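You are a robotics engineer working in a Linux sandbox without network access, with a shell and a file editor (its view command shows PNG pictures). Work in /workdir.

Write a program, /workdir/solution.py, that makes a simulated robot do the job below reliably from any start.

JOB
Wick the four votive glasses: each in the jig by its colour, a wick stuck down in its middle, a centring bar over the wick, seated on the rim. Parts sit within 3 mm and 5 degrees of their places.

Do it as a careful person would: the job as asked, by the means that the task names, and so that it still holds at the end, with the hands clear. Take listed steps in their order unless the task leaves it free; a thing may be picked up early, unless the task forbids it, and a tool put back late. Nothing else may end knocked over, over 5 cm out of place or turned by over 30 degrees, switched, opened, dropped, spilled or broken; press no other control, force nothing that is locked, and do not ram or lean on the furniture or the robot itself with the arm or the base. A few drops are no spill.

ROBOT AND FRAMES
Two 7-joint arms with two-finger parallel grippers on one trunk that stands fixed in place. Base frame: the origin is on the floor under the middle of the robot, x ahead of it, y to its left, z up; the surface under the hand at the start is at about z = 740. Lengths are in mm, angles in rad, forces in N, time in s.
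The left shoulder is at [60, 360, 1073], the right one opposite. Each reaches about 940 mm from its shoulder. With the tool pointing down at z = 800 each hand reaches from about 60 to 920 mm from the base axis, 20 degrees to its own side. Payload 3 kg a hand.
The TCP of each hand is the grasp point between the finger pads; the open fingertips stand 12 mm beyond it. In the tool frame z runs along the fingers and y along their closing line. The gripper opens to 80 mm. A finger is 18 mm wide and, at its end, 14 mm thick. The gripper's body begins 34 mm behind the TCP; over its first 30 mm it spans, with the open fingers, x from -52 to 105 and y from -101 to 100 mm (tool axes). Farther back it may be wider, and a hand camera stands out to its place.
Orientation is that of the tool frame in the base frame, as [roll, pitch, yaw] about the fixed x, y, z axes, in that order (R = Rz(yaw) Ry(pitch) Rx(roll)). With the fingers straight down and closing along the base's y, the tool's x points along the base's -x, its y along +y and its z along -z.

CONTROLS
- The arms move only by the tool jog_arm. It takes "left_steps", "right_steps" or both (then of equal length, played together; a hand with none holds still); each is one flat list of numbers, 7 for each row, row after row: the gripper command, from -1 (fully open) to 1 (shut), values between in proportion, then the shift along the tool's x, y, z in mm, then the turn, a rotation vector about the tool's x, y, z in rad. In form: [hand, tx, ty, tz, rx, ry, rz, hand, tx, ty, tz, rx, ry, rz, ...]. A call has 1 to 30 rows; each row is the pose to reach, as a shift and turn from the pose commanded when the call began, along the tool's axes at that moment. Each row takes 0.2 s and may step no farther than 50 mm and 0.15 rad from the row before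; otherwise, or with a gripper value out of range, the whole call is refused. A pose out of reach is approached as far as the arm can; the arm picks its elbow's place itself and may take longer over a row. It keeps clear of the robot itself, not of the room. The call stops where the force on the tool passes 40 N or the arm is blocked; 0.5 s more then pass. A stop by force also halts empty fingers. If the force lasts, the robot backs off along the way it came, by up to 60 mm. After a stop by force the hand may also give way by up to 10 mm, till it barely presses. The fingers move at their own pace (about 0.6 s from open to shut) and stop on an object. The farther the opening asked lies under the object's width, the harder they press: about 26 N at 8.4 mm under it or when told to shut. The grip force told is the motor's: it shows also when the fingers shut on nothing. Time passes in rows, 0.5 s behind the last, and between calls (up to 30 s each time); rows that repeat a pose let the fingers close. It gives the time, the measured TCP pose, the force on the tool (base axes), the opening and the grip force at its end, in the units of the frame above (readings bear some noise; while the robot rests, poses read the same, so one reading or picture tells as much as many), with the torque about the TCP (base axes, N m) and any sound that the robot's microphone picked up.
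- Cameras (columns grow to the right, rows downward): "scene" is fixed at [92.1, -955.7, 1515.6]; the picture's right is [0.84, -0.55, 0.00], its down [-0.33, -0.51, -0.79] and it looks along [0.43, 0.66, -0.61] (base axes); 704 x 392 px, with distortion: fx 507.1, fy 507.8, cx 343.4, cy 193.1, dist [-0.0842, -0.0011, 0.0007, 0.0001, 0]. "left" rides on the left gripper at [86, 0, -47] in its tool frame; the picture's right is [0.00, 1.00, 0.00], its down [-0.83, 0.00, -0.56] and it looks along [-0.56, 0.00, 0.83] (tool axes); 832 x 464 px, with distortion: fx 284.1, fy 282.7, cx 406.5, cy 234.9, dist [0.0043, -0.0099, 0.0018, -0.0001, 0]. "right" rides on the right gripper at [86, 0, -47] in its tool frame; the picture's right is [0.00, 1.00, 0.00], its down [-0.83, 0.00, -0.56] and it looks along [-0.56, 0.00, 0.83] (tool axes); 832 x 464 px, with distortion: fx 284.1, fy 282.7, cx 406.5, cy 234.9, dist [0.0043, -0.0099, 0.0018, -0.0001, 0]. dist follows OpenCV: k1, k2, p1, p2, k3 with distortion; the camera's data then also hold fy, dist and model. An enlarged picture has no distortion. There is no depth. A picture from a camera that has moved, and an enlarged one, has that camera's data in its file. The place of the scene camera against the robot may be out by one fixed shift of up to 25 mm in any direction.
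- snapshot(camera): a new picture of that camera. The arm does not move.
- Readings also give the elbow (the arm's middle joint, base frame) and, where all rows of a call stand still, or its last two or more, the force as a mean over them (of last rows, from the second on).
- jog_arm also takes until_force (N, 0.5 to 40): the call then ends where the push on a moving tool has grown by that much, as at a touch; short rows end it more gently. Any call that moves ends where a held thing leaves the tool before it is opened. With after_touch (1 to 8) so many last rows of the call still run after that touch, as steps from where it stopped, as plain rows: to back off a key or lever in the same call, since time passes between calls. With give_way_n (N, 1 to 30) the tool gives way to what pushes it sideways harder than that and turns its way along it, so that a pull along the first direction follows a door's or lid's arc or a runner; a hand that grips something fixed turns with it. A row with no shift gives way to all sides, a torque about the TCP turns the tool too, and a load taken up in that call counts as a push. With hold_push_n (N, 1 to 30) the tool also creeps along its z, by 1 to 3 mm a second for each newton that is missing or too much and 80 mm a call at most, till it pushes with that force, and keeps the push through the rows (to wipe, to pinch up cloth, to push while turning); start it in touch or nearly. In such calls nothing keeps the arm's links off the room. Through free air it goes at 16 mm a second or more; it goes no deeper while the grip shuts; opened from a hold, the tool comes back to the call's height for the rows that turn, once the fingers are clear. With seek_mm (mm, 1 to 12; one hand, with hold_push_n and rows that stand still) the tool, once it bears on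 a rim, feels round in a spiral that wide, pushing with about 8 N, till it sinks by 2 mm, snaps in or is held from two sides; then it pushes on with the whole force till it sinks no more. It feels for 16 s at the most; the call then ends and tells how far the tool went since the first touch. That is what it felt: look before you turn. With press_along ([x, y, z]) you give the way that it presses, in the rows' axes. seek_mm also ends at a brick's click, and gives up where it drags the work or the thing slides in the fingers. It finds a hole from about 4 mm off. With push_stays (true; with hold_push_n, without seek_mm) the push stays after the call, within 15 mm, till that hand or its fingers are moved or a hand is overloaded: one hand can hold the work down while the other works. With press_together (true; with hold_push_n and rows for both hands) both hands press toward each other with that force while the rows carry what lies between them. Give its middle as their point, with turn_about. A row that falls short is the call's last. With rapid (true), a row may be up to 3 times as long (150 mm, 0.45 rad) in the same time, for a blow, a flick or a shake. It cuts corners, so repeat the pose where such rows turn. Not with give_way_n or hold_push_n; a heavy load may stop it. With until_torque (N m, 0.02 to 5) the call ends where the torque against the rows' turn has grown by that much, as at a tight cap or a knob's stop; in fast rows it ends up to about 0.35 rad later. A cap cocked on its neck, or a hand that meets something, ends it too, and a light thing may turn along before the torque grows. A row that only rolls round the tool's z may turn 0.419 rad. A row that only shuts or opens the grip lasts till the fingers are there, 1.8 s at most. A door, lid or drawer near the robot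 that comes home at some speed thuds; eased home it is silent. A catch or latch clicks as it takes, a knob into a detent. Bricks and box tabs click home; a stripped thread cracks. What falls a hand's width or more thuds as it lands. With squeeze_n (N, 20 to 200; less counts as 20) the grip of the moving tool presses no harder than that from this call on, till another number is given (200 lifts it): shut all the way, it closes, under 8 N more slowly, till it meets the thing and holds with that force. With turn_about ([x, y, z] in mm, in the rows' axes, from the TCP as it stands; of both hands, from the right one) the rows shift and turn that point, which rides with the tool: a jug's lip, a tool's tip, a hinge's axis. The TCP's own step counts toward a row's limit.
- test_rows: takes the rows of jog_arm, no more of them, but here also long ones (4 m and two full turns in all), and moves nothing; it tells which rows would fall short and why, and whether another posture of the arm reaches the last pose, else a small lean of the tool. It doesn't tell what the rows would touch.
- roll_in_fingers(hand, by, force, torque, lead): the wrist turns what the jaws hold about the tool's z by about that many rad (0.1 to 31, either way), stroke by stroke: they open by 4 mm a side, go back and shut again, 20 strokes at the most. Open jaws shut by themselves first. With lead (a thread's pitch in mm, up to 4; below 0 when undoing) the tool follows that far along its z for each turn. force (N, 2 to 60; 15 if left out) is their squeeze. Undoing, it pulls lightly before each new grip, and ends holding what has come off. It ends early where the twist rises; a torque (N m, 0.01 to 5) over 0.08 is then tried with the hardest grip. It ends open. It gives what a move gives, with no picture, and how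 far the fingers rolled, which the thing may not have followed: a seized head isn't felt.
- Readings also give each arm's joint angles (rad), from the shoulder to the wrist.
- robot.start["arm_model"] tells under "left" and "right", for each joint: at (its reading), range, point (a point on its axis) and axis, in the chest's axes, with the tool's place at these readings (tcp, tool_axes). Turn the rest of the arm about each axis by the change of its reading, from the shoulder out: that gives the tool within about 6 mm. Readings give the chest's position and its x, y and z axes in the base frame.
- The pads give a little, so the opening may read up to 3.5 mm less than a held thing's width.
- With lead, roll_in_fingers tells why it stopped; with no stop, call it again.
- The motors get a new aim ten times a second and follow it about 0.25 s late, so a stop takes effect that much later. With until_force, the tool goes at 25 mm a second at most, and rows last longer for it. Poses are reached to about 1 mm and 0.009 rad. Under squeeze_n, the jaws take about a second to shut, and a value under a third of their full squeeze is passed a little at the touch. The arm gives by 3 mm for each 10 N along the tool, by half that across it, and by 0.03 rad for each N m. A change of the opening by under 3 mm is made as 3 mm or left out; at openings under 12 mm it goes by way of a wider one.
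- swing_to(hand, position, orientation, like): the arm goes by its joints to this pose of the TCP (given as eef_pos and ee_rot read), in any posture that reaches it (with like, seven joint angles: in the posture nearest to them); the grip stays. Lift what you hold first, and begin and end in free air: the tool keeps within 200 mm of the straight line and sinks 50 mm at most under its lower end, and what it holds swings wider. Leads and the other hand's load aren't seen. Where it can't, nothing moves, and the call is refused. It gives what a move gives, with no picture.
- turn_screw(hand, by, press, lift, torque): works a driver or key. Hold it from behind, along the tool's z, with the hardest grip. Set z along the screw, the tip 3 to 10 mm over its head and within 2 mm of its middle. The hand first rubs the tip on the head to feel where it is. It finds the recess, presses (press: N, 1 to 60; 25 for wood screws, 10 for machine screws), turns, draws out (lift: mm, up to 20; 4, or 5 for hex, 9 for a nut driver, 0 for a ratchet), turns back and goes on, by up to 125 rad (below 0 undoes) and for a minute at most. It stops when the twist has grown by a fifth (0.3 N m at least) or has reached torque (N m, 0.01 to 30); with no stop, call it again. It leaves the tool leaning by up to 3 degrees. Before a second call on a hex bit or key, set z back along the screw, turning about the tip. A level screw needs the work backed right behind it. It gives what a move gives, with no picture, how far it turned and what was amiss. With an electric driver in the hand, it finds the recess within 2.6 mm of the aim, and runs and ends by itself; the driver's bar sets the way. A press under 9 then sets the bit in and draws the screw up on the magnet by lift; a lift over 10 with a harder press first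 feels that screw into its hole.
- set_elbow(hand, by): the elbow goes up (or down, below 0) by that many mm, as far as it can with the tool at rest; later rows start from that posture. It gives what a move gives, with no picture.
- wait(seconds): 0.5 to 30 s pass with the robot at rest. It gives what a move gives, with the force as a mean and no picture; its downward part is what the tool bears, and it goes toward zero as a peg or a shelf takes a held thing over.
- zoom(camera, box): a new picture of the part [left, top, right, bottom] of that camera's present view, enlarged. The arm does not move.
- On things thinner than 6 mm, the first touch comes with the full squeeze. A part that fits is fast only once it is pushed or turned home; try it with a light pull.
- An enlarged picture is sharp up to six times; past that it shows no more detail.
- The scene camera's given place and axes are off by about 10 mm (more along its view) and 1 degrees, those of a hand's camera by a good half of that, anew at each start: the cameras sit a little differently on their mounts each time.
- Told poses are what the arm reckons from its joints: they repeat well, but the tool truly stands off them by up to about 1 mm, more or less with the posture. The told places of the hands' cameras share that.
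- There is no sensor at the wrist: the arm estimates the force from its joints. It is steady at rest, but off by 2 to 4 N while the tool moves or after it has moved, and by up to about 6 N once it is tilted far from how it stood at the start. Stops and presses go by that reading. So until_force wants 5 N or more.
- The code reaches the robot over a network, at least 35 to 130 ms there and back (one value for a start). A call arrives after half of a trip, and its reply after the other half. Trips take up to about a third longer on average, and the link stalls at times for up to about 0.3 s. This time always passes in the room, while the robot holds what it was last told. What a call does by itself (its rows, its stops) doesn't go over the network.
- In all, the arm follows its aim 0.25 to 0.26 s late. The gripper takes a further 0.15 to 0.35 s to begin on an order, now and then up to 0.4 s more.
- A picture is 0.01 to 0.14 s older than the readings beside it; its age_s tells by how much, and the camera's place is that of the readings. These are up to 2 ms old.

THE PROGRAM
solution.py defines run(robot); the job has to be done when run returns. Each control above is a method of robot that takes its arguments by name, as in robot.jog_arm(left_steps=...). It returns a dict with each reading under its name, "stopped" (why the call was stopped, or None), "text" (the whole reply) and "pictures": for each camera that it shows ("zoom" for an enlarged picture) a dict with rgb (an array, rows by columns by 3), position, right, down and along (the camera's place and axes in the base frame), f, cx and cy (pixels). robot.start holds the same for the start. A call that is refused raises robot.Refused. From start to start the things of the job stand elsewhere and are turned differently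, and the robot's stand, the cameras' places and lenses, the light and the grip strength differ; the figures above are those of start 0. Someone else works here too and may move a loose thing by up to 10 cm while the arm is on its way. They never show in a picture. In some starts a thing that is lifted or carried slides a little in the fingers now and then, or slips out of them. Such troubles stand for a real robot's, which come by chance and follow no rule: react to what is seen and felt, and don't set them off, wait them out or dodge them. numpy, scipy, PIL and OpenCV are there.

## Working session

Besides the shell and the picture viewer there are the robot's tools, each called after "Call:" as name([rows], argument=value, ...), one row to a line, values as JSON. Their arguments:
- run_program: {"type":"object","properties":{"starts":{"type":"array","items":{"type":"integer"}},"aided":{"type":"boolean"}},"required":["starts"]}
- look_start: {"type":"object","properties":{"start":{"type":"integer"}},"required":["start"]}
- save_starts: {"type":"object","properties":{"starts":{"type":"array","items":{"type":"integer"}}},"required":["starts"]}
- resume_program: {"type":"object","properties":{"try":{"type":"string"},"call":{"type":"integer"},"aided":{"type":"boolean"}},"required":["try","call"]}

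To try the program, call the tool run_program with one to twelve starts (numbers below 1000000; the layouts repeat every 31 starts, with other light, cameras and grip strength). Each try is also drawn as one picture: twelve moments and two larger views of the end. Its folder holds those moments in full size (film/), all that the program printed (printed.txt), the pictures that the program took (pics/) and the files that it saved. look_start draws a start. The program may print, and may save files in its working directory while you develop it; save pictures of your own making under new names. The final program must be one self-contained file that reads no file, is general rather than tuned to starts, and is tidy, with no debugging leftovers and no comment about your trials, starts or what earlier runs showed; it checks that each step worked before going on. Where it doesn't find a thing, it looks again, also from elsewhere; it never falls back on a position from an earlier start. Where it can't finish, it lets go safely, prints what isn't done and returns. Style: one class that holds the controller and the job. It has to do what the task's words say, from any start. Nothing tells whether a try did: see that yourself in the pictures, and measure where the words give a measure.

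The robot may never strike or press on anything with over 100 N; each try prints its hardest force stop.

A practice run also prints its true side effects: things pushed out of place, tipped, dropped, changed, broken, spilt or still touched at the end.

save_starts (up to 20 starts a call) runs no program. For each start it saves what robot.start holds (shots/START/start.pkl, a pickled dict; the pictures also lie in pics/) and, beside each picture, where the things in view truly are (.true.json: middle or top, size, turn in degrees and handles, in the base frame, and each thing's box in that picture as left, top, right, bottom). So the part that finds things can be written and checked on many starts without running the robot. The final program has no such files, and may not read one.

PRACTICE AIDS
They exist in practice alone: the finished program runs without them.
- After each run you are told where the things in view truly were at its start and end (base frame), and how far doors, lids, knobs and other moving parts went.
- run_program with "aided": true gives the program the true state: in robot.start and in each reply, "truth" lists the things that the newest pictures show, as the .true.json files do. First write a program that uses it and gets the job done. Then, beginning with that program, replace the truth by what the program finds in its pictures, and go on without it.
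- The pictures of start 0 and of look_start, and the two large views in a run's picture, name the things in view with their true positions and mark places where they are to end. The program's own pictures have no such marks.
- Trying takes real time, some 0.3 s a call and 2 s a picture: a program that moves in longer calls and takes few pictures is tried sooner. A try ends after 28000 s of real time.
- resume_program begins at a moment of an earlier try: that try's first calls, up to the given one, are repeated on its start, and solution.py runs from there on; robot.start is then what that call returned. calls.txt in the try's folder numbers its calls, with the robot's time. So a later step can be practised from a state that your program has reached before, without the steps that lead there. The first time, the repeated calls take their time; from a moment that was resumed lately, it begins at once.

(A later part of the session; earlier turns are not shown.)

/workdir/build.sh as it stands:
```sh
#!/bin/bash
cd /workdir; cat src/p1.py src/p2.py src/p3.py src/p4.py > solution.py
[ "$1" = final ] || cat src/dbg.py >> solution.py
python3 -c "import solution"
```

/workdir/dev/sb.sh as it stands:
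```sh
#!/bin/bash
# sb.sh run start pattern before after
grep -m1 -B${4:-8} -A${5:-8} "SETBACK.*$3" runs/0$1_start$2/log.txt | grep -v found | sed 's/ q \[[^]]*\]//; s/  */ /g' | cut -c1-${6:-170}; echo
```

```bash
cd /workdir; cat src/p4.py
```

```text
# ---------------------------------------------------------------- the job

class Setback(Exception):
    """A step did not work out; `near` is where a thing has to be looked for because of it."""

    def __init__(self, reason, near=None):
        super().__init__(reason)
        self.near = near


class VotiveJob:
    """Drives both arms and wicks the four glasses."""

    def __init__(self, robot):
        self.robot = robot
        self.reading = start = robot.start
        self.arms = {}
        for hand in HANDS:
            arm = self.arms[hand] = arm_measures(start["arm_model"][hand], start["chest position"])
            arm.R, arm.p = self.measured(hand)
            arm.opening, arm.rows, arm.held, arm.jig = self.width(hand), [], None, None
            picture = self.ask("snapshot", camera=hand)["pictures"][hand]
            arm.camera = Record(offset=arm.p - tool_frame_of(picture)[1], mount=np.zeros(6))
        self.jig = self.leaflet = self.board = None
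        self.loose, self.pockets = [], []

    def ask(self, control, **arguments):
        """Call a control that is safe to repeat, again if the call is broken off."""
        for _ in range(4):
            try:
                return getattr(self.robot, control)(**arguments)
            except self.robot.Refused:
                continue
        raise Setback(f"the robot does not answer to {control}")

    # ------------------------------------------------------------ moving
    # The add_ methods queue rows of [pose, opening] for a hand, and `go` runs them.

    def measured(self, hand):
        return (Rotation.from_euler("xyz", self.reading[f"{hand}_ee_rot"]).as_matrix(),
                np.array(self.reading[f"{hand}_eef_pos"], float))

    def width(self, hand):
        return self.reading[f"{hand}_gripper_width"]

    def joints(self, hand):
        return np.array(self.reading[f"{hand}_joint angles"])

    def pose(self, hand):
        """Where the hand's queue ends, with the yaw counted as the wrist is wound."""
        arm = self.arms[hand]
        if arm.rows:
            return arm.rows[-1][:6].copy()
        wound = bearing(arm.p - arm.shoulder) + arm.roll_sign * self.joints(hand)[6]
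        yaw, lean, tilt = tool_angles(arm.R)
        return np.r_[arm.p, wound + wrap(yaw - wound), lean, tilt]

    def add_move(self, hand, corners, step=20.0):
        """Go along straight lines through the corners, by up to `step` mm a row."""
        arm, path = self.arms[hand], np.vstack([self.pose(hand), corners])
        legs = np.diff(path, axis=0)
        marks = np.r_[0, np.cumsum(np.maximum(np.linalg.norm(legs[:, :3], axis=1) / step,
                                              np.linalg.norm(legs[:, 3:], axis=1) / 0.13))]
        for at in np.linspace(0, marks[-1], int(np.ceil(marks[-1] - 0.01)) + 1)[1:]:
            arm.rows.append(np.r_[[np.interp(at, marks, column) for column in path.T], arm.opening])

    def add_rest(self, hand, count=1):
        self.arms[hand].rows += [np.r_[self.pose(hand), self.arms[hand].opening]] * count

    def add_grip(self, hand, opening):
        self.arms[hand].opening = opening
        self.add_rest(hand)

    def go(self, hand, slack=8.0, **options):
        """Run the queued rows; with jog_arm's options for touch, tells if they ended early."""
        arm = self.arms[hand]
        if not arm.rows:
            self.add_rest(hand)
        rows, arm.rows = np.array(arm.rows), []
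        for batch in np.array_split(rows, -(-len(rows) // ROWS_PER_CALL)):
            self.jog(hand, batch, options)
            self.check_hold(hand)
            stopped, short = self.reading["stopped"], np.linalg.norm(arm.p - batch[-1, :3])
            if options and (stopped or short > 3):
                return True
            if stopped or short > slack:
                raise Setback(f"the {hand} arm did not get there ({stopped or 'it fell short'})")
        return False

    def jog(self, hand, rows, options):
        arm = self.arms[hand]
        steps = np.c_[np.clip(1 - 2 * rows[:, 6] / FULL_OPENING, -1, 1),
                      (rows[:, :3] - arm.p) @ arm.R,
                      Rotation.from_matrix(arm.R.T @ tool_axes(rows)).as_rotvec()]
        arguments = {f"{hand}_steps": steps.round(5).ravel().tolist(), **options}
        try:
            self.reading = self.robot.jog_arm(**arguments)
        except self.robot.Refused:
            self.reading = self.ask("wait", seconds=0.5)
        self.track(hand, rows[-1, :6])

    def track(self, hand, asked):
        """Rows count from the commanded pose, which the readings tell only with some scatter."""
        arm, (R, p) = self.arms[hand], self.measured(hand)
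        shift = p - asked[:3]
        twist = Rotation.from_matrix(R @ tool_axes(asked).T).as_rotvec()
        arm.p = p if self.reading["stopped"] or np.linalg.norm(shift) > 3 else asked[:3] + shift / 2
        arm.R = R if np.linalg.norm(twist) > 0.025 else (
            Rotation.from_rotvec(twist / 5).as_matrix() @ tool_axes(asked))

    def lower(self, hand, depth, force=7.0, step=3.0):
        """Go on straight down, at most by `depth`; tells whether something was touched."""
        self.add_move(hand, raised(self.pose(hand), -depth), step)
        return self.go(hand, until_force=force)

    def press(self, hand, force, rows, **options):
        """Push straight down for so many rows; gives the push that is felt at the end."""
        self.add_rest(hand, rows)
        self.go(hand, hold_push_n=force, press_along=(-self.arms[hand].R[2]).tolist(), **options)
        return self.reading[f"{hand}_contact_force"][2]

    def await_fingers(self, hand):
        opening = self.arms[hand].opening
        for _ in range(3):
            if (self.reading[f"{hand}_gripper_force"] > 10 if opening == 0
                    else abs(self.width(hand) - opening) < 3.5):
                return
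            self.add_rest(hand)
            self.go(hand)

    def set_opening(self, hand, opening):
        self.add_grip(hand, opening)
        self.go(hand)
        self.await_fingers(hand)

    def blocks(self, without=()):
        found = [block for t in self.loose + self.placed() if not any(t is w for w in without)
                 for block in blocks_of(t)]
        if self.board:
            found.append(self.board)
        if self.jig:
            found.append(make_block(self.jig.p, heading(self.jig.R), JIG_HALF, 0, JIG_HEIGHT))
            found.append(make_block(self.jig.p, heading(self.jig.R), (14, JIG_HALF[1] + 24), 0, 8))
        if self.leaflet:
            R, p = self.leaflet.R, self.leaflet.p
            found.append(make_block(p + R[:, 0] * LEAFLET_DEPTH / 2, heading(R),
                                    (LEAFLET_DEPTH / 2, LEAFLET_HALF), 4,
                                    LEAFLET_LENGTH * np.cos(LEAFLET_LEAN) + 6, LEAFLET_LEAN))
        return found

    def clearance(self, hand, poses, opening, without=(), held=None):
        """For each pose, the least gap of hand, forearm and held thing to all else."""
        stance, shape = posture(self.arms[hand], poses), hand_balls(opening)
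        fingertips = shape[:, 2] > -5
        if held:
            extra = thing_balls(held.kind)
            shape = np.vstack([shape, np.c_[extra[:, :3] @ held.R.T + held.p, extra[:, 3]]])
        limb = [stance.wrist + k * stance.hinge for k in (-45, 45)]
        limb += [stance.wrist + k * (stance.elbow - stance.wrist) for k in (0.2, 0.4, 0.6)]
        centres = np.concatenate([shape[:, :3] @ np.swapaxes(tool_axes(poses), 1, 2)
                                  + poses[:, None, :3], np.stack(limb, 1)], 1)
        radii = np.r_[shape[:, 3], np.full(len(limb), 66.0)]
        gaps = centres[..., 2] - TABLE_Z
        gaps[:, np.flatnonzero(fingertips)] += 20
        for block in self.blocks(without):
            low = centres[..., 2] - radii < block.top + 25
            gaps[low] = np.minimum(gaps[low], gaps_to_block(centres[low], block))
        return (gaps - radii).min(1)

    def handiest(self, hand, poses, opening, without=(), limit=np.inf):
        """The least awkward of the poses that are in reach and clear, with its cost, or None."""
        arm, stance = self.arms[hand], posture(self.arms[hand], poses)
        twist = np.abs(stance.roll - 0.4 * np.mean(arm.roll_range))
        stretch = np.interp(stance.spare, (2, 6, 18), (1.2, 0.5, 0))
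        cost = np.abs(poses[:, 4:]) @ (3, 6) + 0.25 * twist + stretch
        waiting, best, count = np.argsort(cost), None, 8
        while len(waiting := waiting[stance.possible[waiting] & (cost[waiting] < limit)]):
            tried, waiting, count = waiting[:count], waiting[count:], 3 * count
            gaps = self.clearance(hand, poses[tried], opening, without)
            total = cost[tried] + np.where(gaps < 1.5, np.inf, 0.1 * np.maximum(10 - gaps, 0))
            if total.min() < limit:
                limit = total.min()
                best = Record(pose=poses[tried[total.argmin()]], cost=limit)
        return best

    def travel(self, hand, goal, opening=None, rest=1):
        """Go to a pose, rising on the way as far as the things in between call for."""
        arm, start, goal = self.arms[hand], self.pose(hand), np.array(goal, float)
        opening = arm.opening if opening is None else opening
        if np.abs(goal - start) @ (1, 1, 1, 50, 50, 50) + abs(opening - arm.opening) < 3:
            return
        distance = np.linalg.norm(goal[:2] - start[:2])
        count = 3 + int(max(distance / 10, np.linalg.norm(goal[3:] - start[3:]) / 0.08))
        path, needed = np.linspace(start, goal, count), np.zeros(count)
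        if not arm.held and distance > 30:
            path[:, 2] = np.maximum(path[:, 2], TABLE_Z + WICK_HEIGHT + 40)
        low = np.arange(count)
        for _ in range(60):
            gaps = self.clearance(hand, path[low], max(opening, self.width(hand)), held=arm.held)
            low, gaps = low[gaps < 15], gaps[gaps < 15]
            if not len(low):
                break
            path[low, 2] += np.maximum(16 - gaps, 4)
            needed[low] = path[low, 2]
        away = np.abs(np.subtract.outer(*[np.linspace(0, distance, count)] * 2))
        path[:, 2] = np.maximum(path[:, 2], (needed - 0.4 * np.maximum(away - 20, 0)).max(1))
        if path[0, 2] > start[2] + 3:
            self.add_move(hand, path[0], 25.0)
            self.add_rest(hand)
        arm.opening = opening
        self.add_move(hand, path, 46.0)
        self.add_move(hand, goal, 32.0)
        self.add_rest(hand, rest)
        self.go(hand)
        self.await_fingers(hand)

    def unwind(self, hand):
        """Swing an arm whose joints have wound toward their ends back to its first posture."""
        arm, start = self.arms[hand], self.robot.start
        if np.abs(self.joints(hand)[[0, 2, 4]]).max() > 1.45:
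            self.add_move(hand, raised(self.pose(hand), max(TABLE_Z + 300 - arm.p[2], 5)), 40.0)
            self.go(hand, slack=np.inf)
            self.reading = self.ask("swing_to", hand=hand, position=list(HOME[hand][:3]),
                                    orientation=start[f"{hand}_ee_rot"],
                                    like=start[f"{hand}_joint angles"])
            arm.R, arm.p = self.measured(hand)

    def make_way_for(self, hand):
        other = HANDS[1 - HANDS.index(hand)]
        if np.linalg.norm(self.arms[other].p - HOME[other][:3]) > 10:
            self.travel(other, HOME[other])
        self.unwind(hand)

    # ------------------------------------------------------------ looking

    def look(self, hand, around=None, margin=40.0):
        """A view from a hand's camera: all of it, or enlarged round some points."""
        camera = self.arms[hand].camera
        if around is None:
            picture = self.ask("snapshot", camera=hand)["pictures"][hand]
            camera.wide = make_view(picture, camera, self.width(hand))
            return camera.wide
        R, p = self.measured(hand)
        wide, around = Record(**{**vars(camera.wide), "R": R, "p": p}), np.atleast_2d(around)
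        pixels = project(wide, around)
        pad = np.array([[margin * scale_at(wide, point)] for point in around])
        size = np.array(wide.image.shape[1::-1])
        low = np.clip((pixels - pad).min(0), 0, size - 80)
        high = np.clip((pixels + pad).max(0), low + 80, size)
        reply = self.ask("zoom", camera=hand, box=[int(k) for k in (*low, *high)])
        return make_view(reply["pictures"]["zoom"], camera, self.width(hand))

    def look_from(self, hand, pose):
        self.make_way_for(hand)
        poses = raised(np.array(pose, float), np.arange(0, 200, 10))
        free = self.clearance(hand, poses, FULL_OPENING) > 15
        self.travel(hand, poses[free.argmax()], FULL_OPENING, rest=5)
        return self.look(hand)

    def find_fixtures(self):
        """Find the jig and the leaflet, and calibrate both cameras on the jig."""
        for shift in ((0, 0), (100, 100), (100, -200), (-60, 150)):
            views = [self.look_from(hand, np.add(LOOKOUTS[hand][0], (*shift, 0, 0, 0, 0)))
                     for hand in HANDS]
            for view in views:
                view.camera.table = table_colour(view)
            self.jig = find_jig(views[1]) or find_jig(views[0])
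            if self.jig:
                break
        else:
            raise Setback("the jig was not found")
        self.leaflet = find_leaflet(views, self.jig)
        close = self.calibrate_camera("right", views[1])
        self.jig = self.arms["right"].jig
        self.pockets = [Record(y=y, colour=colour, stage=0, parts={}, checks=([], [], []))
                        for y, colour in zip(POCKET_YS, dot_colours(close, self.jig))]
        self.calibrate_camera("left", views[0])
        self.leaflet = find_leaflet(views, self.jig)

    def calibrate_camera(self, hand, overview):
        """Find how a camera sits, from a far view of the jig and three with the hand turned."""
        arm = self.arms[hand]
        span = (self.jig.p - arm.shoulder)[:2]
        for height, swing in ((170, 1.15), (210, 0.9), (250, 1.3)):
            arm.camera.mount, views = np.zeros(6), [overview]
            for back, rise, yaw in ((20, 0, -swing), (50, -30, 0), (20, 0, swing)):
                at = arm.shoulder[:2] + unit(span) * min(np.linalg.norm(span) - back, 770)
                pose = (*at, TABLE_Z + height + rise, bearing(span) + yaw, 0, 0)
                views.append(self.look_from(hand, pose))
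            sightings = [(view, rough) for view in views
                         if len((rough := find_dots(view, self.jig.R, self.jig.p)).dots) >= 2]
            if len(sightings) >= 3:
                arm.jig = calibrate(sightings)
                if arm.jig.support > 0.5 and np.abs(arm.camera.mount[3:]).max() < 0.06:
                    return views
        raise Setback(f"the {hand} camera could not be calibrated on the jig")

    def placed(self):
        return [thing for pocket in self.pockets for thing in pocket.parts.values()]
< truncated lines 302-467 >
...) if t is not thing}

    def check_hold(self, hand):
        arm = self.arms[hand]
        if arm.held and self.width(hand) < max(arm.held.width - 6, 0.4):
            kind, arm.held = arm.held.kind, None
            raise Setback(f"a {kind} slipped out of the fingers", arm.p)

    def poses_to_set(self, hand, spot, yaws):
        """The poses that set the held thing down on a spot, one for each yaw of the hand."""
        held = self.arms[hand].held
        way = way_to_set(held.R[:, 2])
        poses = grid([0], [0], [0], yaws, [way.lean], [0]).reshape(-1, 6)
        poses[:, :3] = spot + way.lying * GLASS_RADIUS * UP - tool_axes(poses) @ held.p
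        return poses

    def release_opening(self, hand):
        return min(self.arms[hand].held.width + 12, FULL_OPENING)

    def best_setting(self, hand, spot, without=(), facing=None):
        """The best of those poses, or None; `facing` is the heading that the thing must have."""
        yaws = ALL_YAWS
        if facing is not None:
            level = tool_axes(self.poses_to_set(hand, spot, [0])[0]) @ self.arms[hand].held.R
            yaws = wrap(facing + np.pi / 2 - bearing(level[:, 1]), np.pi) + np.pi * np.arange(-1, 2)
        best = self.handiest(hand, self.poses_to_set(hand, spot, yaws),
                             self.release_opening(hand), without)
        return best.pose if best else None

    def let_go(self, hand, rise):
        """Open the fingers and rise clear; gives the thing as it was left."""
        arm, (R, p) = self.arms[hand], self.measured(hand)
        opening, held, arm.held = self.release_opening(hand), arm.held, None
        self.set_opening(hand, opening)
        self.add_move(hand, raised(self.pose(hand), 8))
        self.add_move(hand, raised(self.pose(hand), rise - 8), 25.0)
        self.go(hand, slack=20.0)  # After a push the commanded pose lies under the measured one.
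        return Record(kind=held.kind, colour=held.colour, R=turn(UP, heading(R @ held.R)),
                      p=p + R @ held.p)

    def set_aside(self, hand):
        """Put the held thing on free table before the jig, where the right hand reaches it."""
        held = self.arms[hand].held
        lying = way_to_set(held.R[:, 2]).lying
        spots = self.jig.p + grid(np.arange(-210, -100, 20.0), np.arange(-300, 241, 20.0),
                                  [0]).reshape(-1, 3)
        room = np.min([gaps_to_block(spots, block) for block in self.blocks()], 0)
        reach = np.max([np.linalg.norm((spots - self.arms[h].shoulder)[:, :2], axis=1)
                        for h in (hand, "right")], 0)
        cost = (np.linalg.norm(spots - self.arms[hand].p, axis=1) + 10 * np.maximum(80 - room, 0)
                + 5 * np.maximum(reach - 700, 0) + 5 * np.maximum(spots[:, 1] - 20, 0))
        facing = heading(self.jig.R) + lying * np.pi / 2 if lying or held.kind == "bar" else None
        for k in np.argsort(cost):
            pose = self.best_setting(hand, spots[k], facing=facing) if room[k] > 45 else None
            if pose is not None:
                break
        else:
            raise Setback(f"there is no free place for a {held.kind}")
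        self.travel(hand, raised(pose, 25))
        self.lower(hand, 33)
        thing = self.let_go(hand, 48)
        if lying:
            raise Setback("a glass could not be stood up at one go", thing.p)
        thing.p[2] = TABLE_Z
        self.loose.append(thing)

    # ------------------------------------------------------------ the steps

    def seat_of(self, pocket, jig):
        return jig.p + jig.R @ (POCKET_X, pocket.y, POCKET_FLOOR)

    def aim(self, hand, spot, above, step=10.0):
        """Queue the held thing upright to `above` mm over a spot; gives the pose that sets it."""
        pose = self.poses_to_set(hand, spot, [self.pose(hand)[3]])[0]
        self.add_move(hand, raised(pose, above), step)
        return pose

    def settle(self, pocket, good):
        """Note how a step checks out. It is repeated till it does, but twice at the most."""
        checks = pocket.checks[pocket.stage]
        checks.append(bool(good))
        if good or checks.count(False) > 2:
            pocket.stage += 1

    def none_in_reach(self, kind):
        """Doubt what was seen of a kind, so that it is looked for afresh."""
        doubted = [t for t in self.loose if t.kind == kind]
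        self.loose = [t for t in self.loose if t.kind != kind]
        return Setback(f"no {kind} was found within reach", doubted[0].p if doubted else None)

    def take_easiest(self, kind):
        options = [(self.best_grasp("right", t), t) for t in self.loose if t.kind == kind]
        options = [(grasp.cost + t.p[0] / 1000, t) for grasp, t in options if grasp]
        if not options:
            raise self.none_in_reach(kind)
        self.pick("right", min(options, key=lambda option: option[0])[1])

    def sight_rim(self, view, glass, shape=rim_outline):
        found = fit([view], shape, sliding(glass.p), (4, 4), (0.7, 0.7))
        if found.support > 0.4:
            glass.p = found.p
        return found.support > 0.4

    def seat_glass(self, pockets):
        options = []
        for pocket, glass, hand in itertools.product(pockets, self.loose, HANDS):
            if glass.colour != pocket.colour or (hand == "right" and glass.p[1] > 110):
                continue
            grasp = self.best_grasp(hand, glass)
            span = self.seat_of(pocket, self.jig) - self.arms[hand].shoulder
            direct = np.linalg.norm(span[:2]) < 780 and upright(glass)
            in_the_way = self.on_fixture(glass.p) or not upright(glass)
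            if grasp:
                cost = grasp.cost + glass.p[0] / 300 - 0.6 * direct - 20 * in_the_way
                options.append((cost, pocket, glass, hand, direct))
        if not options:
            raise self.none_in_reach("glass")
        _, pocket, glass, hand, direct = min(options, key=lambda option: option[0])
        arm = self.arms[hand]
        self.pick(hand, glass)
        seat = self.seat_of(pocket, arm.jig)
        pose = self.best_setting(hand, seat) if direct else None
        if pose is None:
            self.set_aside(hand)
            return
        depth = JIG_HEIGHT - POCKET_FLOOR
        self.travel(hand, raised(pose, depth + 27))
        view = self.look(hand)
        jig = fit([view], jig_outline, sliding(arm.jig.p, arm.jig.R), (3, 3), (1, 1))
        self.sight_held(view, arm.held)
        if jig.support > 0.3:
            seat = self.seat_of(pocket, jig)
        pose = self.aim(hand, seat, depth + 5)
        self.go(hand)
        self.lower(hand, depth + 12)
        for feeling in ({}, {"seek_mm": 3}, {"seek_mm": 5}):
            if self.measured(hand)[1][2] > pose[2] + 3.5:
                self.press(hand, 12, 8, **feeling)
        if self.measured(hand)[1][2] > pose[2] + 9:
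            raise Setback(f"the {pocket.colour} glass did not go into its pocket")
        glass = self.let_go(hand, 55)
        glass.p = seat
        if not (self.sight_rim(self.look(hand, seat + GLASS_HEIGHT * UP, 45), glass)
                and np.linalg.norm(glass.p - seat) < 2.5):
            raise Setback(f"the {pocket.colour} glass does not sit in its pocket", seat)
        pocket.parts["glass"] = glass
        self.settle(pocket, True)

    def stick_wick(self, pockets):
        """Press a wick's tab onto the middle of a glass's floor, or shift one that is off it."""
        hand, pocket = "right", pockets[-1]
        arm, glass = self.arms[hand], pocket.parts["glass"]
        floor, depth = GLASS_FLOOR * UP, GLASS_HEIGHT - GLASS_FLOOR
        if "wick" in pocket.parts:
            self.pick_again(hand, pocket, "wick")
            self.add_move(hand, raised(self.pose(hand), 8))
            self.aim(hand, glass.p + floor, 8)
        else:
            self.take_easiest("wick")
            pose = self.best_setting(hand, glass.p + floor, [glass])
            if pose is None:
                self.set_aside(hand)
                return
            self.travel(hand, raised(pose, depth + 20))
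            view = self.look(hand, [glass.p + GLASS_HEIGHT * UP, arm.p - 35 * UP], 34)
            if not self.sight_rim(view, glass):
                raise Setback(f"the {pocket.colour} glass is not in its pocket")
            self.sight_held(view, arm.held)
            pose = self.aim(hand, glass.p + floor, depth + 12)
            self.add_move(hand, raised(pose, 12), 12.0)
        self.go(hand)
        self.set_wick_down(hand, pocket)

    def set_wick_down(self, hand, pocket):
        glass = pocket.parts["glass"]
        unloaded = self.reading[f"{hand}_contact_force"][2]
        if not self.lower(hand, 24, 5.5):
            raise Setback("the wick did not come down on the floor of the glass")
        pressed = any(self.press(hand, WICK_PRESS, 7) - unloaded > WICK_PRESS - 4 for _ in range(3))
        wick = pocket.parts["wick"] = self.let_go(hand, 48)
        view = self.look(hand, [glass.p + GLASS_HEIGHT * UP, wick.p + WICK_HEIGHT * UP], 30)
        self.sight_rim(view, glass)
        end = fit([view], wick_end_outline, sliding(glass.p + GLASS_FLOOR * UP),
                  (14, 14), (0.5, 0.5))
        if end.support > 0.5:
            wick.p = end.p
        self.settle(pocket, pressed and end.support > 0.5 and apart(wick, glass) < 2.4)

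    def bring_bars_near(self):
        """Bars that can only be reached with a slanting hand are laid nearer to the jig."""
        for bar in [t for t in self.loose if t.kind == "bar"]:
            grasp = self.best_grasp("right", bar, self.loose)
            awkward = grasp and not suits_laying(grasp.width, grasp.pose)
            if awkward and self.best_grasp("right", bar):
                self.pick("right", bar)
                self.set_aside("right")

    def lay_bar(self, pockets):
        """Thread a bar over a wick and seat it on the rim, or right one that lies askew."""
        hand, pocket = "right", pockets[-1]
        arm, glass, wick = self.arms[hand], pocket.parts["glass"], pocket.parts["wick"]
        rest, square = (GLASS_HEIGHT - BAR_BOSS) * UP, heading(self.jig.R)
        if "bar" in pocket.parts:
            self.pick_again(hand, pocket, "bar")
            self.add_move(hand, raised(self.pose(hand), 8))
            yaw = self.pose(hand)[3]
            pose = self.poses_to_set(hand, glass.p + rest, [yaw + wrap(square - yaw, np.pi)])[0]
            self.add_move(hand, raised(pose, 8), 5.0)
            self.go(hand)
        else:
            self.take_easiest("bar")
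            pose = self.best_setting(hand, glass.p + rest, [glass, wick], square)
            if pose is None or not suits_laying(arm.held.width, pose):
                self.set_aside(hand)
                return
            depth = GLASS_FLOOR + WICK_HEIGHT - rest[2]
            self.travel(hand, raised(pose, depth + 14))
            self.sight_held(self.look(hand, [glass.p + rest, arm.p], 38), arm.held)
            pose = self.aim(hand, glass.p + rest, depth + 8, 7.0)
            if self.lower(hand, depth, 7.0, 5.0) and arm.p[2] > pose[2] + 15:
                raise Setback("the wick did not pass through the bar")
        seated = any(self.press(hand, BAR_PRESS, 7) > BAR_PRESS / 2 for _ in range(3))
        if not seated or abs(self.measured(hand)[1][2] - pose[2]) > 8:
            raise Setback("the bar did not come down on the rim")
        bar = pocket.parts["bar"] = self.let_go(hand, 54)
        bar.p[2] = glass.p[2] + rest[2]
        self.check_bar(self.look(hand, [bar.p, wick.p + WICK_HEIGHT * UP], 42), pocket)

    def check_bar(self, view, pocket):
        glass, bar = pocket.parts["glass"], pocket.parts["bar"]
        self.sight_rim(view, glass, bridged_rim_outline)
        self.settle(pocket, self.sight(view, bar, 5) and apart(bar, glass) < 2.2
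                    and abs(wrap(heading(bar.R) - heading(self.jig.R), np.pi)) < 0.06)

    def inspect(self):
        """Withdraw the hand and check all four from above."""
        seats = np.array([self.seat_of(pocket, self.jig) for pocket in self.pockets])
        self.travel("right", (*(seats.mean(0) + (-40, -40, 230)), 0, 0, 0))
        view = self.look("right", seats + GLASS_HEIGHT * UP, 45)
        for pocket in self.pockets:
            pocket.stage -= 1
            self.check_bar(view, pocket)

    # ------------------------------------------------------------ the whole

    def withdraw(self):
        """Lift both hands clear of the work, and put down what they hold."""
        for hand, arm in self.arms.items():
            arm.rows = []
            if arm.p[2] < TABLE_Z + 130:
                self.add_move(hand, raised(self.pose(hand), 40), 15.0)
                self.go(hand, slack=20.0)
            if arm.held:
                self.unwind(hand)
                self.set_aside(hand)

    def recover(self, setback):
        self.withdraw()
        if setback.near is not None:
            self.search(setback.near)
        self.survey()

    def advance(self):
        """Take the next step: all the glasses first, then the wicks, then the bars."""
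        stage = min(pocket.stage for pocket in self.pockets)
        waiting = [pocket for pocket in self.pockets if pocket.stage == stage]
        step = (self.seat_glass, self.stick_wick, self.lay_bar)[stage]
        if step == self.stick_wick and len(waiting) == len(self.pockets):
            self.bring_bars_near()
        step(waiting)
        if self.done():
            self.inspect()

    def done(self):
        return all(pocket.stage == len(STAGES) for pocket in self.pockets)

    def work(self):
        self.find_fixtures()
        self.survey()
        self.board = board_under([t.p for t in self.loose if t.kind == "wick"])
        setbacks, last = [], None
        for _ in range(40):
            try:
                if last:
                    self.recover(last)
                    last = None
                if self.done():
                    return
                self.advance()
            except Setback as setback:
                last = setback
                setbacks.append(str(setback))
                if setbacks.count(str(setback)) > 3 or len(setbacks) > 10:
                    raise
                print(f"Trying again: {setback}.")
        raise Setback("too many steps had to be repeated")

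    def run(self):
        try:
            self.work()
        except Setback as setback:
            print(f"Giving up: {setback}.")
            try:
                self.withdraw()
            except Setback as another:
                print(f"Could not withdraw: {another}.")
        undone = [f"{pocket.colour} {stage}" for pocket in self.pockets
                  for stage, checks in zip(STAGES, pocket.checks) if not any(checks[-1:])]
        if undone or not self.pockets:
            print(f"Not done: {', '.join(undone) or 'all of the job'}.")
        else:
            print("All four glasses are wicked.")


def run(robot):
    VotiveJob(robot).run()
```

```bash
cd /workdir; sed -n 298,470p src/p4.py
```

```text
        raise Setback(f"the {hand} camera could not be calibrated on the jig")

    def placed(self):
        return [thing for pocket in self.pockets for thing in pocket.parts.values()]

    def lacking(self):
        """The kinds of which not all four are known."""
        kinds = [thing.kind for thing in self.loose + self.placed()]
        return [kind for kind in FINDERS if kinds.count(kind) < len(POCKET_YS)]

    def lacking_colours(self):
        return [c for c in TINTS if c not in [t.colour for t in self.loose + self.placed()]]

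    def take_stock(self, views):
        """Add the likeliest of the things in some views to the loose ones, till none is lacking."""
        for kind in self.lacking():
            for thing in things_in(views, kind):
                known = [t for t in self.loose + self.placed() if t.kind == kind]
                wanted = 1 if thing.colour else len(POCKET_YS)
                if ([t.colour for t in known].count(thing.colour) < wanted
                        and not any(coincide(t, thing) for t in known)
                        and not self.on_fixture(thing.p)):
                    self.loose.append(thing)
                    if self.board:
                        on_board = gaps_to_block(thing.p, self.board) <= 0
                        thing.p[2] = TABLE_Z + BOARD_HEIGHT * on_board

    def survey(self):
        """Look over the table, and again from elsewhere, till all the things are found."""
        for shift in ((0, 0, 0), (-90, 110, -60), (50, -130, -60)):
            if self.lacking():
                hands = HANDS if "glass" in self.lacking() or any(shift) else ["right"]
                views = [self.look_from(hand, np.add(pose, (*shift, 0, 0, 0)))
                         for hand in hands for pose in LOOKOUTS[hand]]
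                self.take_stock(views)
                for colour in self.lacking_colours():
                    for point in colour_patches(views, colour)[:1]:
                        self.search(point)

    def search(self, near):
        """Look for what is lacking round a point."""
        hand = min(HANDS, key=lambda h: np.linalg.norm(self.arms[h].shoulder - near))
        shoulder = self.arms[hand].shoulder[:2]
        span = near[:2] - shoulder
        at = shoulder + unit(span) * np.clip(np.linalg.norm(span) - 20, 330, 740)
        views = [self.look_from(hand, (*at, TABLE_Z + 200, bearing(span) + swing, 0, 0))
                 for swing in (-1.2, 0, 1.2)]
        for glass in filter(None, [find_stray_glass(views, c) for c in self.lacking_colours()]):
            self.loose.append(glass)
            if glass.R[2, 2] < 0.15 or support(views, rim_outline, glass.R, glass.p) < 0.78:
                self.find_mouth(hand, glass)
        self.take_stock(views)

    def find_mouth(self, hand, glass):
        """Look at the nearer end of a glass that has fallen, to tell its mouth from its foot."""
        middle = glass.p + glass.R[:, 2] * GLASS_HEIGHT / 2
        span = middle - self.arms[hand].shoulder
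        facing, away = sorted([glass.R, glass.R * (-1, 1, -1)], key=lambda R: R[:, 2] @ span)
        yaw = bearing(span) + wrap(bearing(facing[:, 2]) - bearing(span), np.pi)
        self.look_from(hand, (*(middle + 70 * facing[:, 2] + 45 * UP), yaw, 0, 0))
        rim = fit([self.look(hand, middle, 60)], rim_outline, tumbling(middle, facing),
                  (6, 6, 5, 0.1, 0.1), (1, 1, 1, 1, 1))
        glass.R = facing if rim.support > 0.62 else away
        glass.p = middle - glass.R[:, 2] * GLASS_HEIGHT / 2

    def on_fixture(self, point):
        jig = np.abs((point - self.jig.p) @ self.jig.R)
        card = (point - self.leaflet.p) @ self.leaflet.R
        return all(jig[:2] - 8 < JIG_HALF) or (card[0] > 0 and abs(card[1]) < LEAFLET_HALF)

    def sight(self, view, thing, span=12.0):
        """Measure a thing anew near where it was seen last; tells whether it is there."""
        shape = {"glass": glass_outline, "wick": wick_outline, "bar": bar_outline}[thing.kind]
        if thing.kind == "bar" or not upright(thing):
            found = fit([view], shape, sliding(thing.p, thing.R),
                        (span, span, 0.12), (1.2, 1.2, 0.04))
        else:
            found = fit([view], shape, sliding(thing.p), (span, span), (1, 1))
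        if found.support < (0.5 if upright(thing) else 0.35):
            return False
        thing.R, thing.p = found.R, found.p
        return True

    def sight_held(self, view, held):
        """Measure how a thing sits in the fingers, where it can slide and swing."""
        def frame(x):
            swing = turn((0, 1, 0), x[..., 2])
            p = PAD_AT + swing @ (held.p - PAD_AT) + x[..., [0, 3, 1]]
            return view.R @ swing @ held.R, view.p + p @ view.R.T
        shape, steps, guesses = {
            "glass": (glass_outline, (1.5, 1.5, 0.04, 2),
                      [(0.7, 0.7, 0.01, 0.7), (12, 26, 0.01, 0.9), (12, 26, 0.3, 0.9)]),
            "wick": (pinched_wick_outline, (1, 2, 0.012, 1),
                     [(0.1, 0.1, 0.4, 2), (0.1, 24, 0.4, 2)]),
            "bar": (bar_outline, (1.2, 1.2, 0.04, 2),
                    [(12, 6, 0.25, 0.9), (30, 12, 0.6, 0.9)]),
        }[held.kind]

        # A freer fit is believed only if it is clearly the better one.
        fits = [fit([view], shape, frame, spans, steps) for spans in guesses]
        found = fits[np.argmax([f.support - 0.13 * k for k, f in enumerate(fits)])]
        if held.kind == "glass" and found is fits[0] and found.support > 0.3:
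            return
        if found.support < 0.45:
            raise Setback(f"the {held.kind} has shifted too far in the fingers")
        held.R, held.p = view.R.T @ found.R, (found.p - view.p) @ view.R

    # ------------------------------------------------------------ taking and leaving

    def best_grasp(self, hand, thing, without=()):
        best = None
        for group in grasps(thing):
            limit = best.cost - group.cost if best else np.inf
            if limit > 0.25 and (found := self.handiest(hand, group.poses, group.opening,
                                                        [thing, *without], limit)):
                best = Record(pose=found.pose, cost=found.cost + group.cost,
                              width=group.width, opening=group.opening)
        return best

    def pick(self, hand, thing):
        """Hover over a loose thing, measure it from close by and take it."""
        self.make_way_for(hand)
        hover = 38 if thing.kind == "bar" else 48
        for looks in range(4):
            grasp = self.best_grasp(hand, thing)
            if grasp is None:
                raise Setback(f"the {hand} hand cannot get at a {thing.kind}")
            above = raised(grasp.pose, hover)
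            if looks and np.abs((above - self.pose(hand)) * (1, 1, 1, 30, 30, 30)).max() < 7:
                break
            self.travel(hand, above, grasp.opening)
            view = self.look(hand, [thing.p, grasp.pose[:3]], 30 if thing.kind == "wick" else 48)
            if not self.sight(view, thing):
                self.forget(thing)
                raise Setback(f"a {thing.kind} is no longer where it was seen", thing.p)
        self.add_move(hand, raised(above, -12))
        self.seize(hand, thing, grasp)

    def pick_again(self, hand, pocket, kind):
        """Take hold of a part where it sits in the jig."""
        thing = pocket.parts[kind]
        grasp = self.best_grasp(hand, thing, pocket.parts.values())
        if grasp is None:
            raise Setback(f"the {hand} hand cannot get at the {kind} at the {pocket.colour} pocket")
        self.make_way_for(hand)
        self.travel(hand, raised(grasp.pose, 44), grasp.opening)
        self.seize(hand, thing, grasp)

    def seize(self, hand, thing, grasp):
        arm = self.arms[hand]
        self.forget(thing)
        self.add_move(hand, grasp.pose, 12.0)
        if thing.kind == "glass" and self.go(hand, until_force=10):
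            raise Setback("the fingers came down on something", thing.p)
        self.set_opening(hand, 0)
        if not max(grasp.width - 4, 0.4) < self.width(hand) < grasp.width + 1.5:
            self.set_opening(hand, grasp.opening)
            raise Setback(f"the fingers did not close on the {thing.kind}", thing.p)

        # Shutting the fingers has centred and squared the thing between them.
        R, p = self.measured(hand)
        crosswise = turn(UP, np.pi / 2 if grasp.width == 2 * BAR_HALF[0] else 0.0)
        standing = tool_axes((0, 0, 0, 0, lean_to_stand(thing.R[:, 2] @ arm.R), 0))
        arm.held = Record(kind=thing.kind, colour=thing.colour, width=grasp.width,
                          R=standing.T @ crosswise, p=(thing.p - p) @ R * (1, 0, 1))

    def forget(self, thing):
        self.loose = [t for t in self.loose if t is not thing]
        for pocket in self.pockets:
            pocket.parts = {kind: t for kind, t in pocket.parts.items() if t is not thing}

    def check_hold(self, hand):
        arm = self.arms[hand]
```

```bash
cd /workdir; dev/sb.sh 30 440 "bar slipped" 8 22 200; dev/sb.sh 30 447 "bar slipped" 8 22 200; dev/sb.sh 30 439 "no longer" 6 12 200
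```

```text
[204 335.2s r470] > pick right bar[ 479.14 -721.26 740. ]
[205 337.7s r472] jog right 9 [431.1, -387.9, 871.7] F [1.2, 1.0, -0.1] w 33.8 0.1
[206 339.9s r474] jog right 8 [463.3, -609.9, 872.4] F [-1.8, 1.6, -1.9] w 33.8 0.0
[207 342.1s r476] jog right 8 [479.6, -721.5, 796.1] F [0.4, 0.5, -1.4] w 33.8 0.0
[208 342.1s r478] fit sight bar x [0.47 0.77 0.01] p [ 479.61 -720.49 740. ] tilt 0.0 yaw 22.6 sup 0.89 ERR [0.61 0.51 0. ] truetilt 0 dyaw 0.6
[209 344.7s r480] jog right 5 [479.4, -721.0, 758.0] F [0.3, 1.3, -0.4] w 17.7 21.0
[209 344.7s r480] picked [ 479.5 -720.74 757.9 0.4 -0. -0. ] held [-0.44 0. 18. ] w 17.7
[210 346.1s r482] jog right 9 [501.0, -630.5, 777.7] F [-3.2, -0.1, -1.5] w 0.0 16.2 MSG stopped in row 5 (right hand): the held thing left the tool; the commanded pose is now the measured one
[210 346.1s r482] SETBACK lay_bar a bar slipped out of the fingers
[210 346.1s r482] > recover a bar slipped out of the fingers
[211 347.3s r483] jog right 3 [500.8, -630.3, 818.0] F [-0.5, -0.2, -1.0] w 0.0 16.5
[211 347.3s r483] > search [ 501. -630.5 777.7]
[212 349.5s r485] jog right 8 [493.2, -624.8, 875.5] F [-2.1, 0.2, -2.5] w 80.0 0.1
[213 351.4s r488] jog right 7 [485.4, -621.7, 925.3] F [0.4, 2.1, -1.4] w 80.0 0.0
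[214 353.4s r489] jog right 7 [484.3, -620.1, 940.2] F [-0.6, 1.7, -2.2] w 80.0 0.0
[216 355.8s r493] jog right 8 [484.1, -620.0, 940.1] F [0.0, 1.2, -1.5] w 80.0 0.0
[217 357.7s r494] jog right 7 [484.2, -619.8, 940.1] F [-1.3, 2.2, -2.1] w 80.0 0.0
[219 360.0s r498] jog right 8 [484.1, -619.8, 940.3] F [-0.3, 0.8, -1.3] w 80.0 0.0
[220 362.0s r500] jog right 7 [484.1, -619.9, 939.9] F [-1.2, -0.5, -2.1] w 80.0 0.0
[221 362.0s r503] > survey
[221 362.0s r503] > lay_bar [yellow blue pink green]
[221 362.0s r503] > pick right bar[ 478.87 -683.03 740. ]
[222 366.2s r506] jog right 7 [478.9, -683.8, 795.5] F [0.0, -0.4, -1.0] w 33.9 0.1
[223 366.2s r507] fit sight bar x [0.04 0.42 0. ] p [ 478.91 -682.6 740. ] tilt 0.0 yaw 32.0 sup 0.92 ERR [-0.09 0.4 0. ] truetilt 0 dyaw 0.0
[224 368.8s r509] jog right 5 [479.1, -682.7, 757.9] F [0.0, 0.0, -0.6] w 17.7 21.0
[224 368.8s r509] picked [ 479.01 -682.65 757.85 0.56 -0. -0. ] held [ 0.11 0. 17.9 ] w 17.7
[225 371.0s r514] jog right 8 [543.5, -430.1, 835.8] F [1.3, 1.1, -1.3] w 17.7 20.9
[226 373.3s r518] jog right 8 [621.9, -126.7, 878.2] F [1.3, 0.2, -2.1] w 17.7 20.4
[227 373.3s r520] fit sight_held bar x [ 0.08 -0.47 0.01 0.2 ] p [ 621.37 -126.59 860.51] tilt 0.3 yaw 0.3 sup 0.95 ERR [0.41 0.44 0.51] truetilt 0 dyaw 0.3
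[227 373.3s r520] fit sight_held bar x [ 0.08 -0.47 0.01 0.19] p [ 621.37 -126.59 860.52] tilt 0.3 yaw 0.3 sup 0.95 ERR [0.41 0.43 0.52] truetilt 0 dyaw 0.3

[169 263.2s r405] > lay_bar [yellow blue pink]
[169 263.2s r405] > pick right bar[ 725.89 -662.91 740. ]
[170 266.5s r408] jog right 9 [692.7, -481.3, 873.2] F [0.9, -0.6, -0.1] w 33.5 0.1
[171 269.4s r410] jog right 8 [725.7, -664.0, 796.9] F [0.7, -0.1, 0.1] w 33.5 0.1
[172 269.4s r412] fit sight bar x [-0.22 0.13 0. ] p [ 725.66 -662.78 740. ] tilt 0.0 yaw 11.9 sup 0.92 ERR [0.66 1.22 0. ] truetilt 0 dyaw -0.1
[173 271.9s r414] jog right 5 [725.1, -663.4, 758.2] F [-1.7, 0.2, 1.7] w 17.6 32.5
[173 271.9s r414] picked [ 725.38 -663.09 758. 0.21 -0. 0. ] held [-0.71 0. 18.2 ] w 17.6
[174 274.2s r419] jog right 8 [672.7, -411.9, 830.3] F [0.2, 0.4, -0.7] w 0.0 24.8 MSG stopped in row 8 (right hand): the held thing left the tool; the commanded pose is now the measured one
[174 274.2s r419] SETBACK lay_bar a bar slipped out of the fingers
[174 274.2s r419] > recover a bar slipped out of the fingers
[175 275.4s r420] jog right 3 [672.3, -412.0, 869.7] F [-2.3, 0.6, 0.6] w 0.0 25.8
[175 275.4s r420] > search [ 672.7 -411.9 830.3]
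[176 277.6s r422] jog right 8 [657.9, -410.7, 921.3] F [0.5, -1.4, 0.1] w 79.9 0.0
[177 279.7s r424] jog right 8 [653.6, -410.2, 939.6] F [-0.8, -1.6, -0.1] w 79.9 0.1
[179 282.0s r428] jog right 8 [652.8, -409.9, 939.9] F [-1.3, 0.9, 1.0] w 79.9 0.1
[180 284.0s r430] jog right 7 [652.8, -410.1, 940.1] F [-1.1, -0.7, 0.4] w 79.9 0.1
[182 286.3s r433] jog right 8 [652.7, -410.4, 940.3] F [-0.7, -1.4, 1.6] w 79.9 0.2
[183 288.2s r435] jog right 7 [652.8, -410.2, 940.0] F [0.0, 2.0, -0.4] w 79.9 0.2
[184 288.2s r439] > survey
[184 288.2s r439] > lay_bar [yellow blue pink]
[184 288.2s r439] > pick right bar[ 602.52 -576.87 740. ]
[185 292.9s r443] jog right 9 [602.4, -576.8, 795.4] F [-2.0, -1.3, 2.1] w 33.5 0.1
[186 292.9s r446] fit sight bar x [-0.12 0.7 0. ] p [ 602.4 -576.17 740. ] tilt 0.0 yaw 61.5 sup 0.93 ERR [0.4 1.83 0. ] truetilt 0 dyaw 0.5
[187 295.5s r448] jog right 5 [602.4, -576.0, 758.2] F [2.2, 1.2, 0.3] w 17.6 32.0
[187 295.5s r448] picked [ 602.4 -576.08 758. 1.07 -0. -0. ] held [ 0.07 -0. 18.2 ] w 17.6
[188 297.6s r452] jog right 7 [610.6, -372.4, 845.5] F [-2.1, 1.6, 0.2] w 17.6 31.8
[189 299.4s r456] jog right 6 [620.5, -159.6, 878.6] F [-1.9, -1.1, -0.5] w 17.6 32.6
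[190 299.4s r458] fit sight_held bar x [0.19 1.95 0. 0.47] p [ 620.37 -158.94 858.46] tilt 0.1 yaw 0.5 sup 0.89 ERR [-0.64 1.05 0.46] truetilt 0 dyaw -0.5
[190 299.4s r458] fit sight_held bar x [0.19 1.95 0. 0.47] p [ 620.37 -158.94 858.46] tilt 0.1 yaw 0.5 sup 0.89 ERR [-0.64 1.05 0.46] truetilt 0 dyaw -0.5
[191 302.3s r463] jog right 9 {'until_force': 7.0} [620.6, -160.8, 833.8] F [-1.0, -0.3, -0.4] w 17.6 31.8

[221 341.9s r523] fit sight bar x [-0.73 0.41 0. ] p [ 619.59 -192.58 806. ] tilt 0.0 yaw 0.2 sup 0.93 ERR [-0.41 0.42 0. ] truetilt 0 dyaw 0.2
[221 341.9s r523] > lay_bar [yellow]
[221 341.9s r523] > pick right bar[ 744.22 -462.3 740. ]
[222 344.0s r525] jog right 6 [726.9, -425.0, 871.3] F [0.3, -0.4, -1.4] w 33.5 0.0
[223 345.5s r526] jog right 5 [744.4, -462.3, 795.6] F [-0.9, -0.1, -1.6] w 33.5 0.1
[224 345.5s r529] fit sight bar x [-0.43 5.37 -0.04] p [ 743.79 -456.93 740. ] tilt 0.0 yaw 18.9 sup 0.06 ERR [ 3.79 65.07 0. ] truetilt 0 dyaw -0.1
[224 345.5s r529] SETBACK pick a bar is no longer where it was seen
[224 345.5s r529] > recover a bar is no longer where it was seen
[225 346.9s r530] jog right 3 [744.2, -461.3, 835.3] F [-1.9, 0.4, -0.7] w 33.5 0.0
[225 346.9s r530] > search [ 744.22 -462.3 740. ]
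[226 348.8s r531] jog right 7 [734.5, -460.6, 888.1] F [-0.9, -0.7, -2.2] w 79.6 0.1
[227 350.7s r533] jog right 6 [726.5, -459.3, 932.8] F [-0.3, -0.4, -1.5] w 79.6 0.0
[228 352.4s r534] jog right 6 [724.0, -459.5, 940.2] F [-1.5, -0.2, -2.8] w 79.6 0.2
[230 354.8s r540] jog right 8 [724.5, -459.3, 939.9] F [-0.1, 0.3, -0.4] w 79.6 0.2
[231 356.7s r542] jog right 7 [724.8, -458.6, 940.1] F [-0.1, 0.3, -1.5] w 79.6 0.2
[233 359.0s r545] jog right 8 [724.3, -459.6, 939.8] F [-0.8, -0.7, -0.2] w 79.6 0.2
[234 360.9s r547] jog right 7 [724.6, -459.4, 939.8] F [-0.1, 0.3, -0.5] w 79.6 0.0
[235 360.9s r551] > survey
```

```bash
cd /workdir; ./build.sh; cp -r src /tmp/src_030
```

```text
(no output)
```

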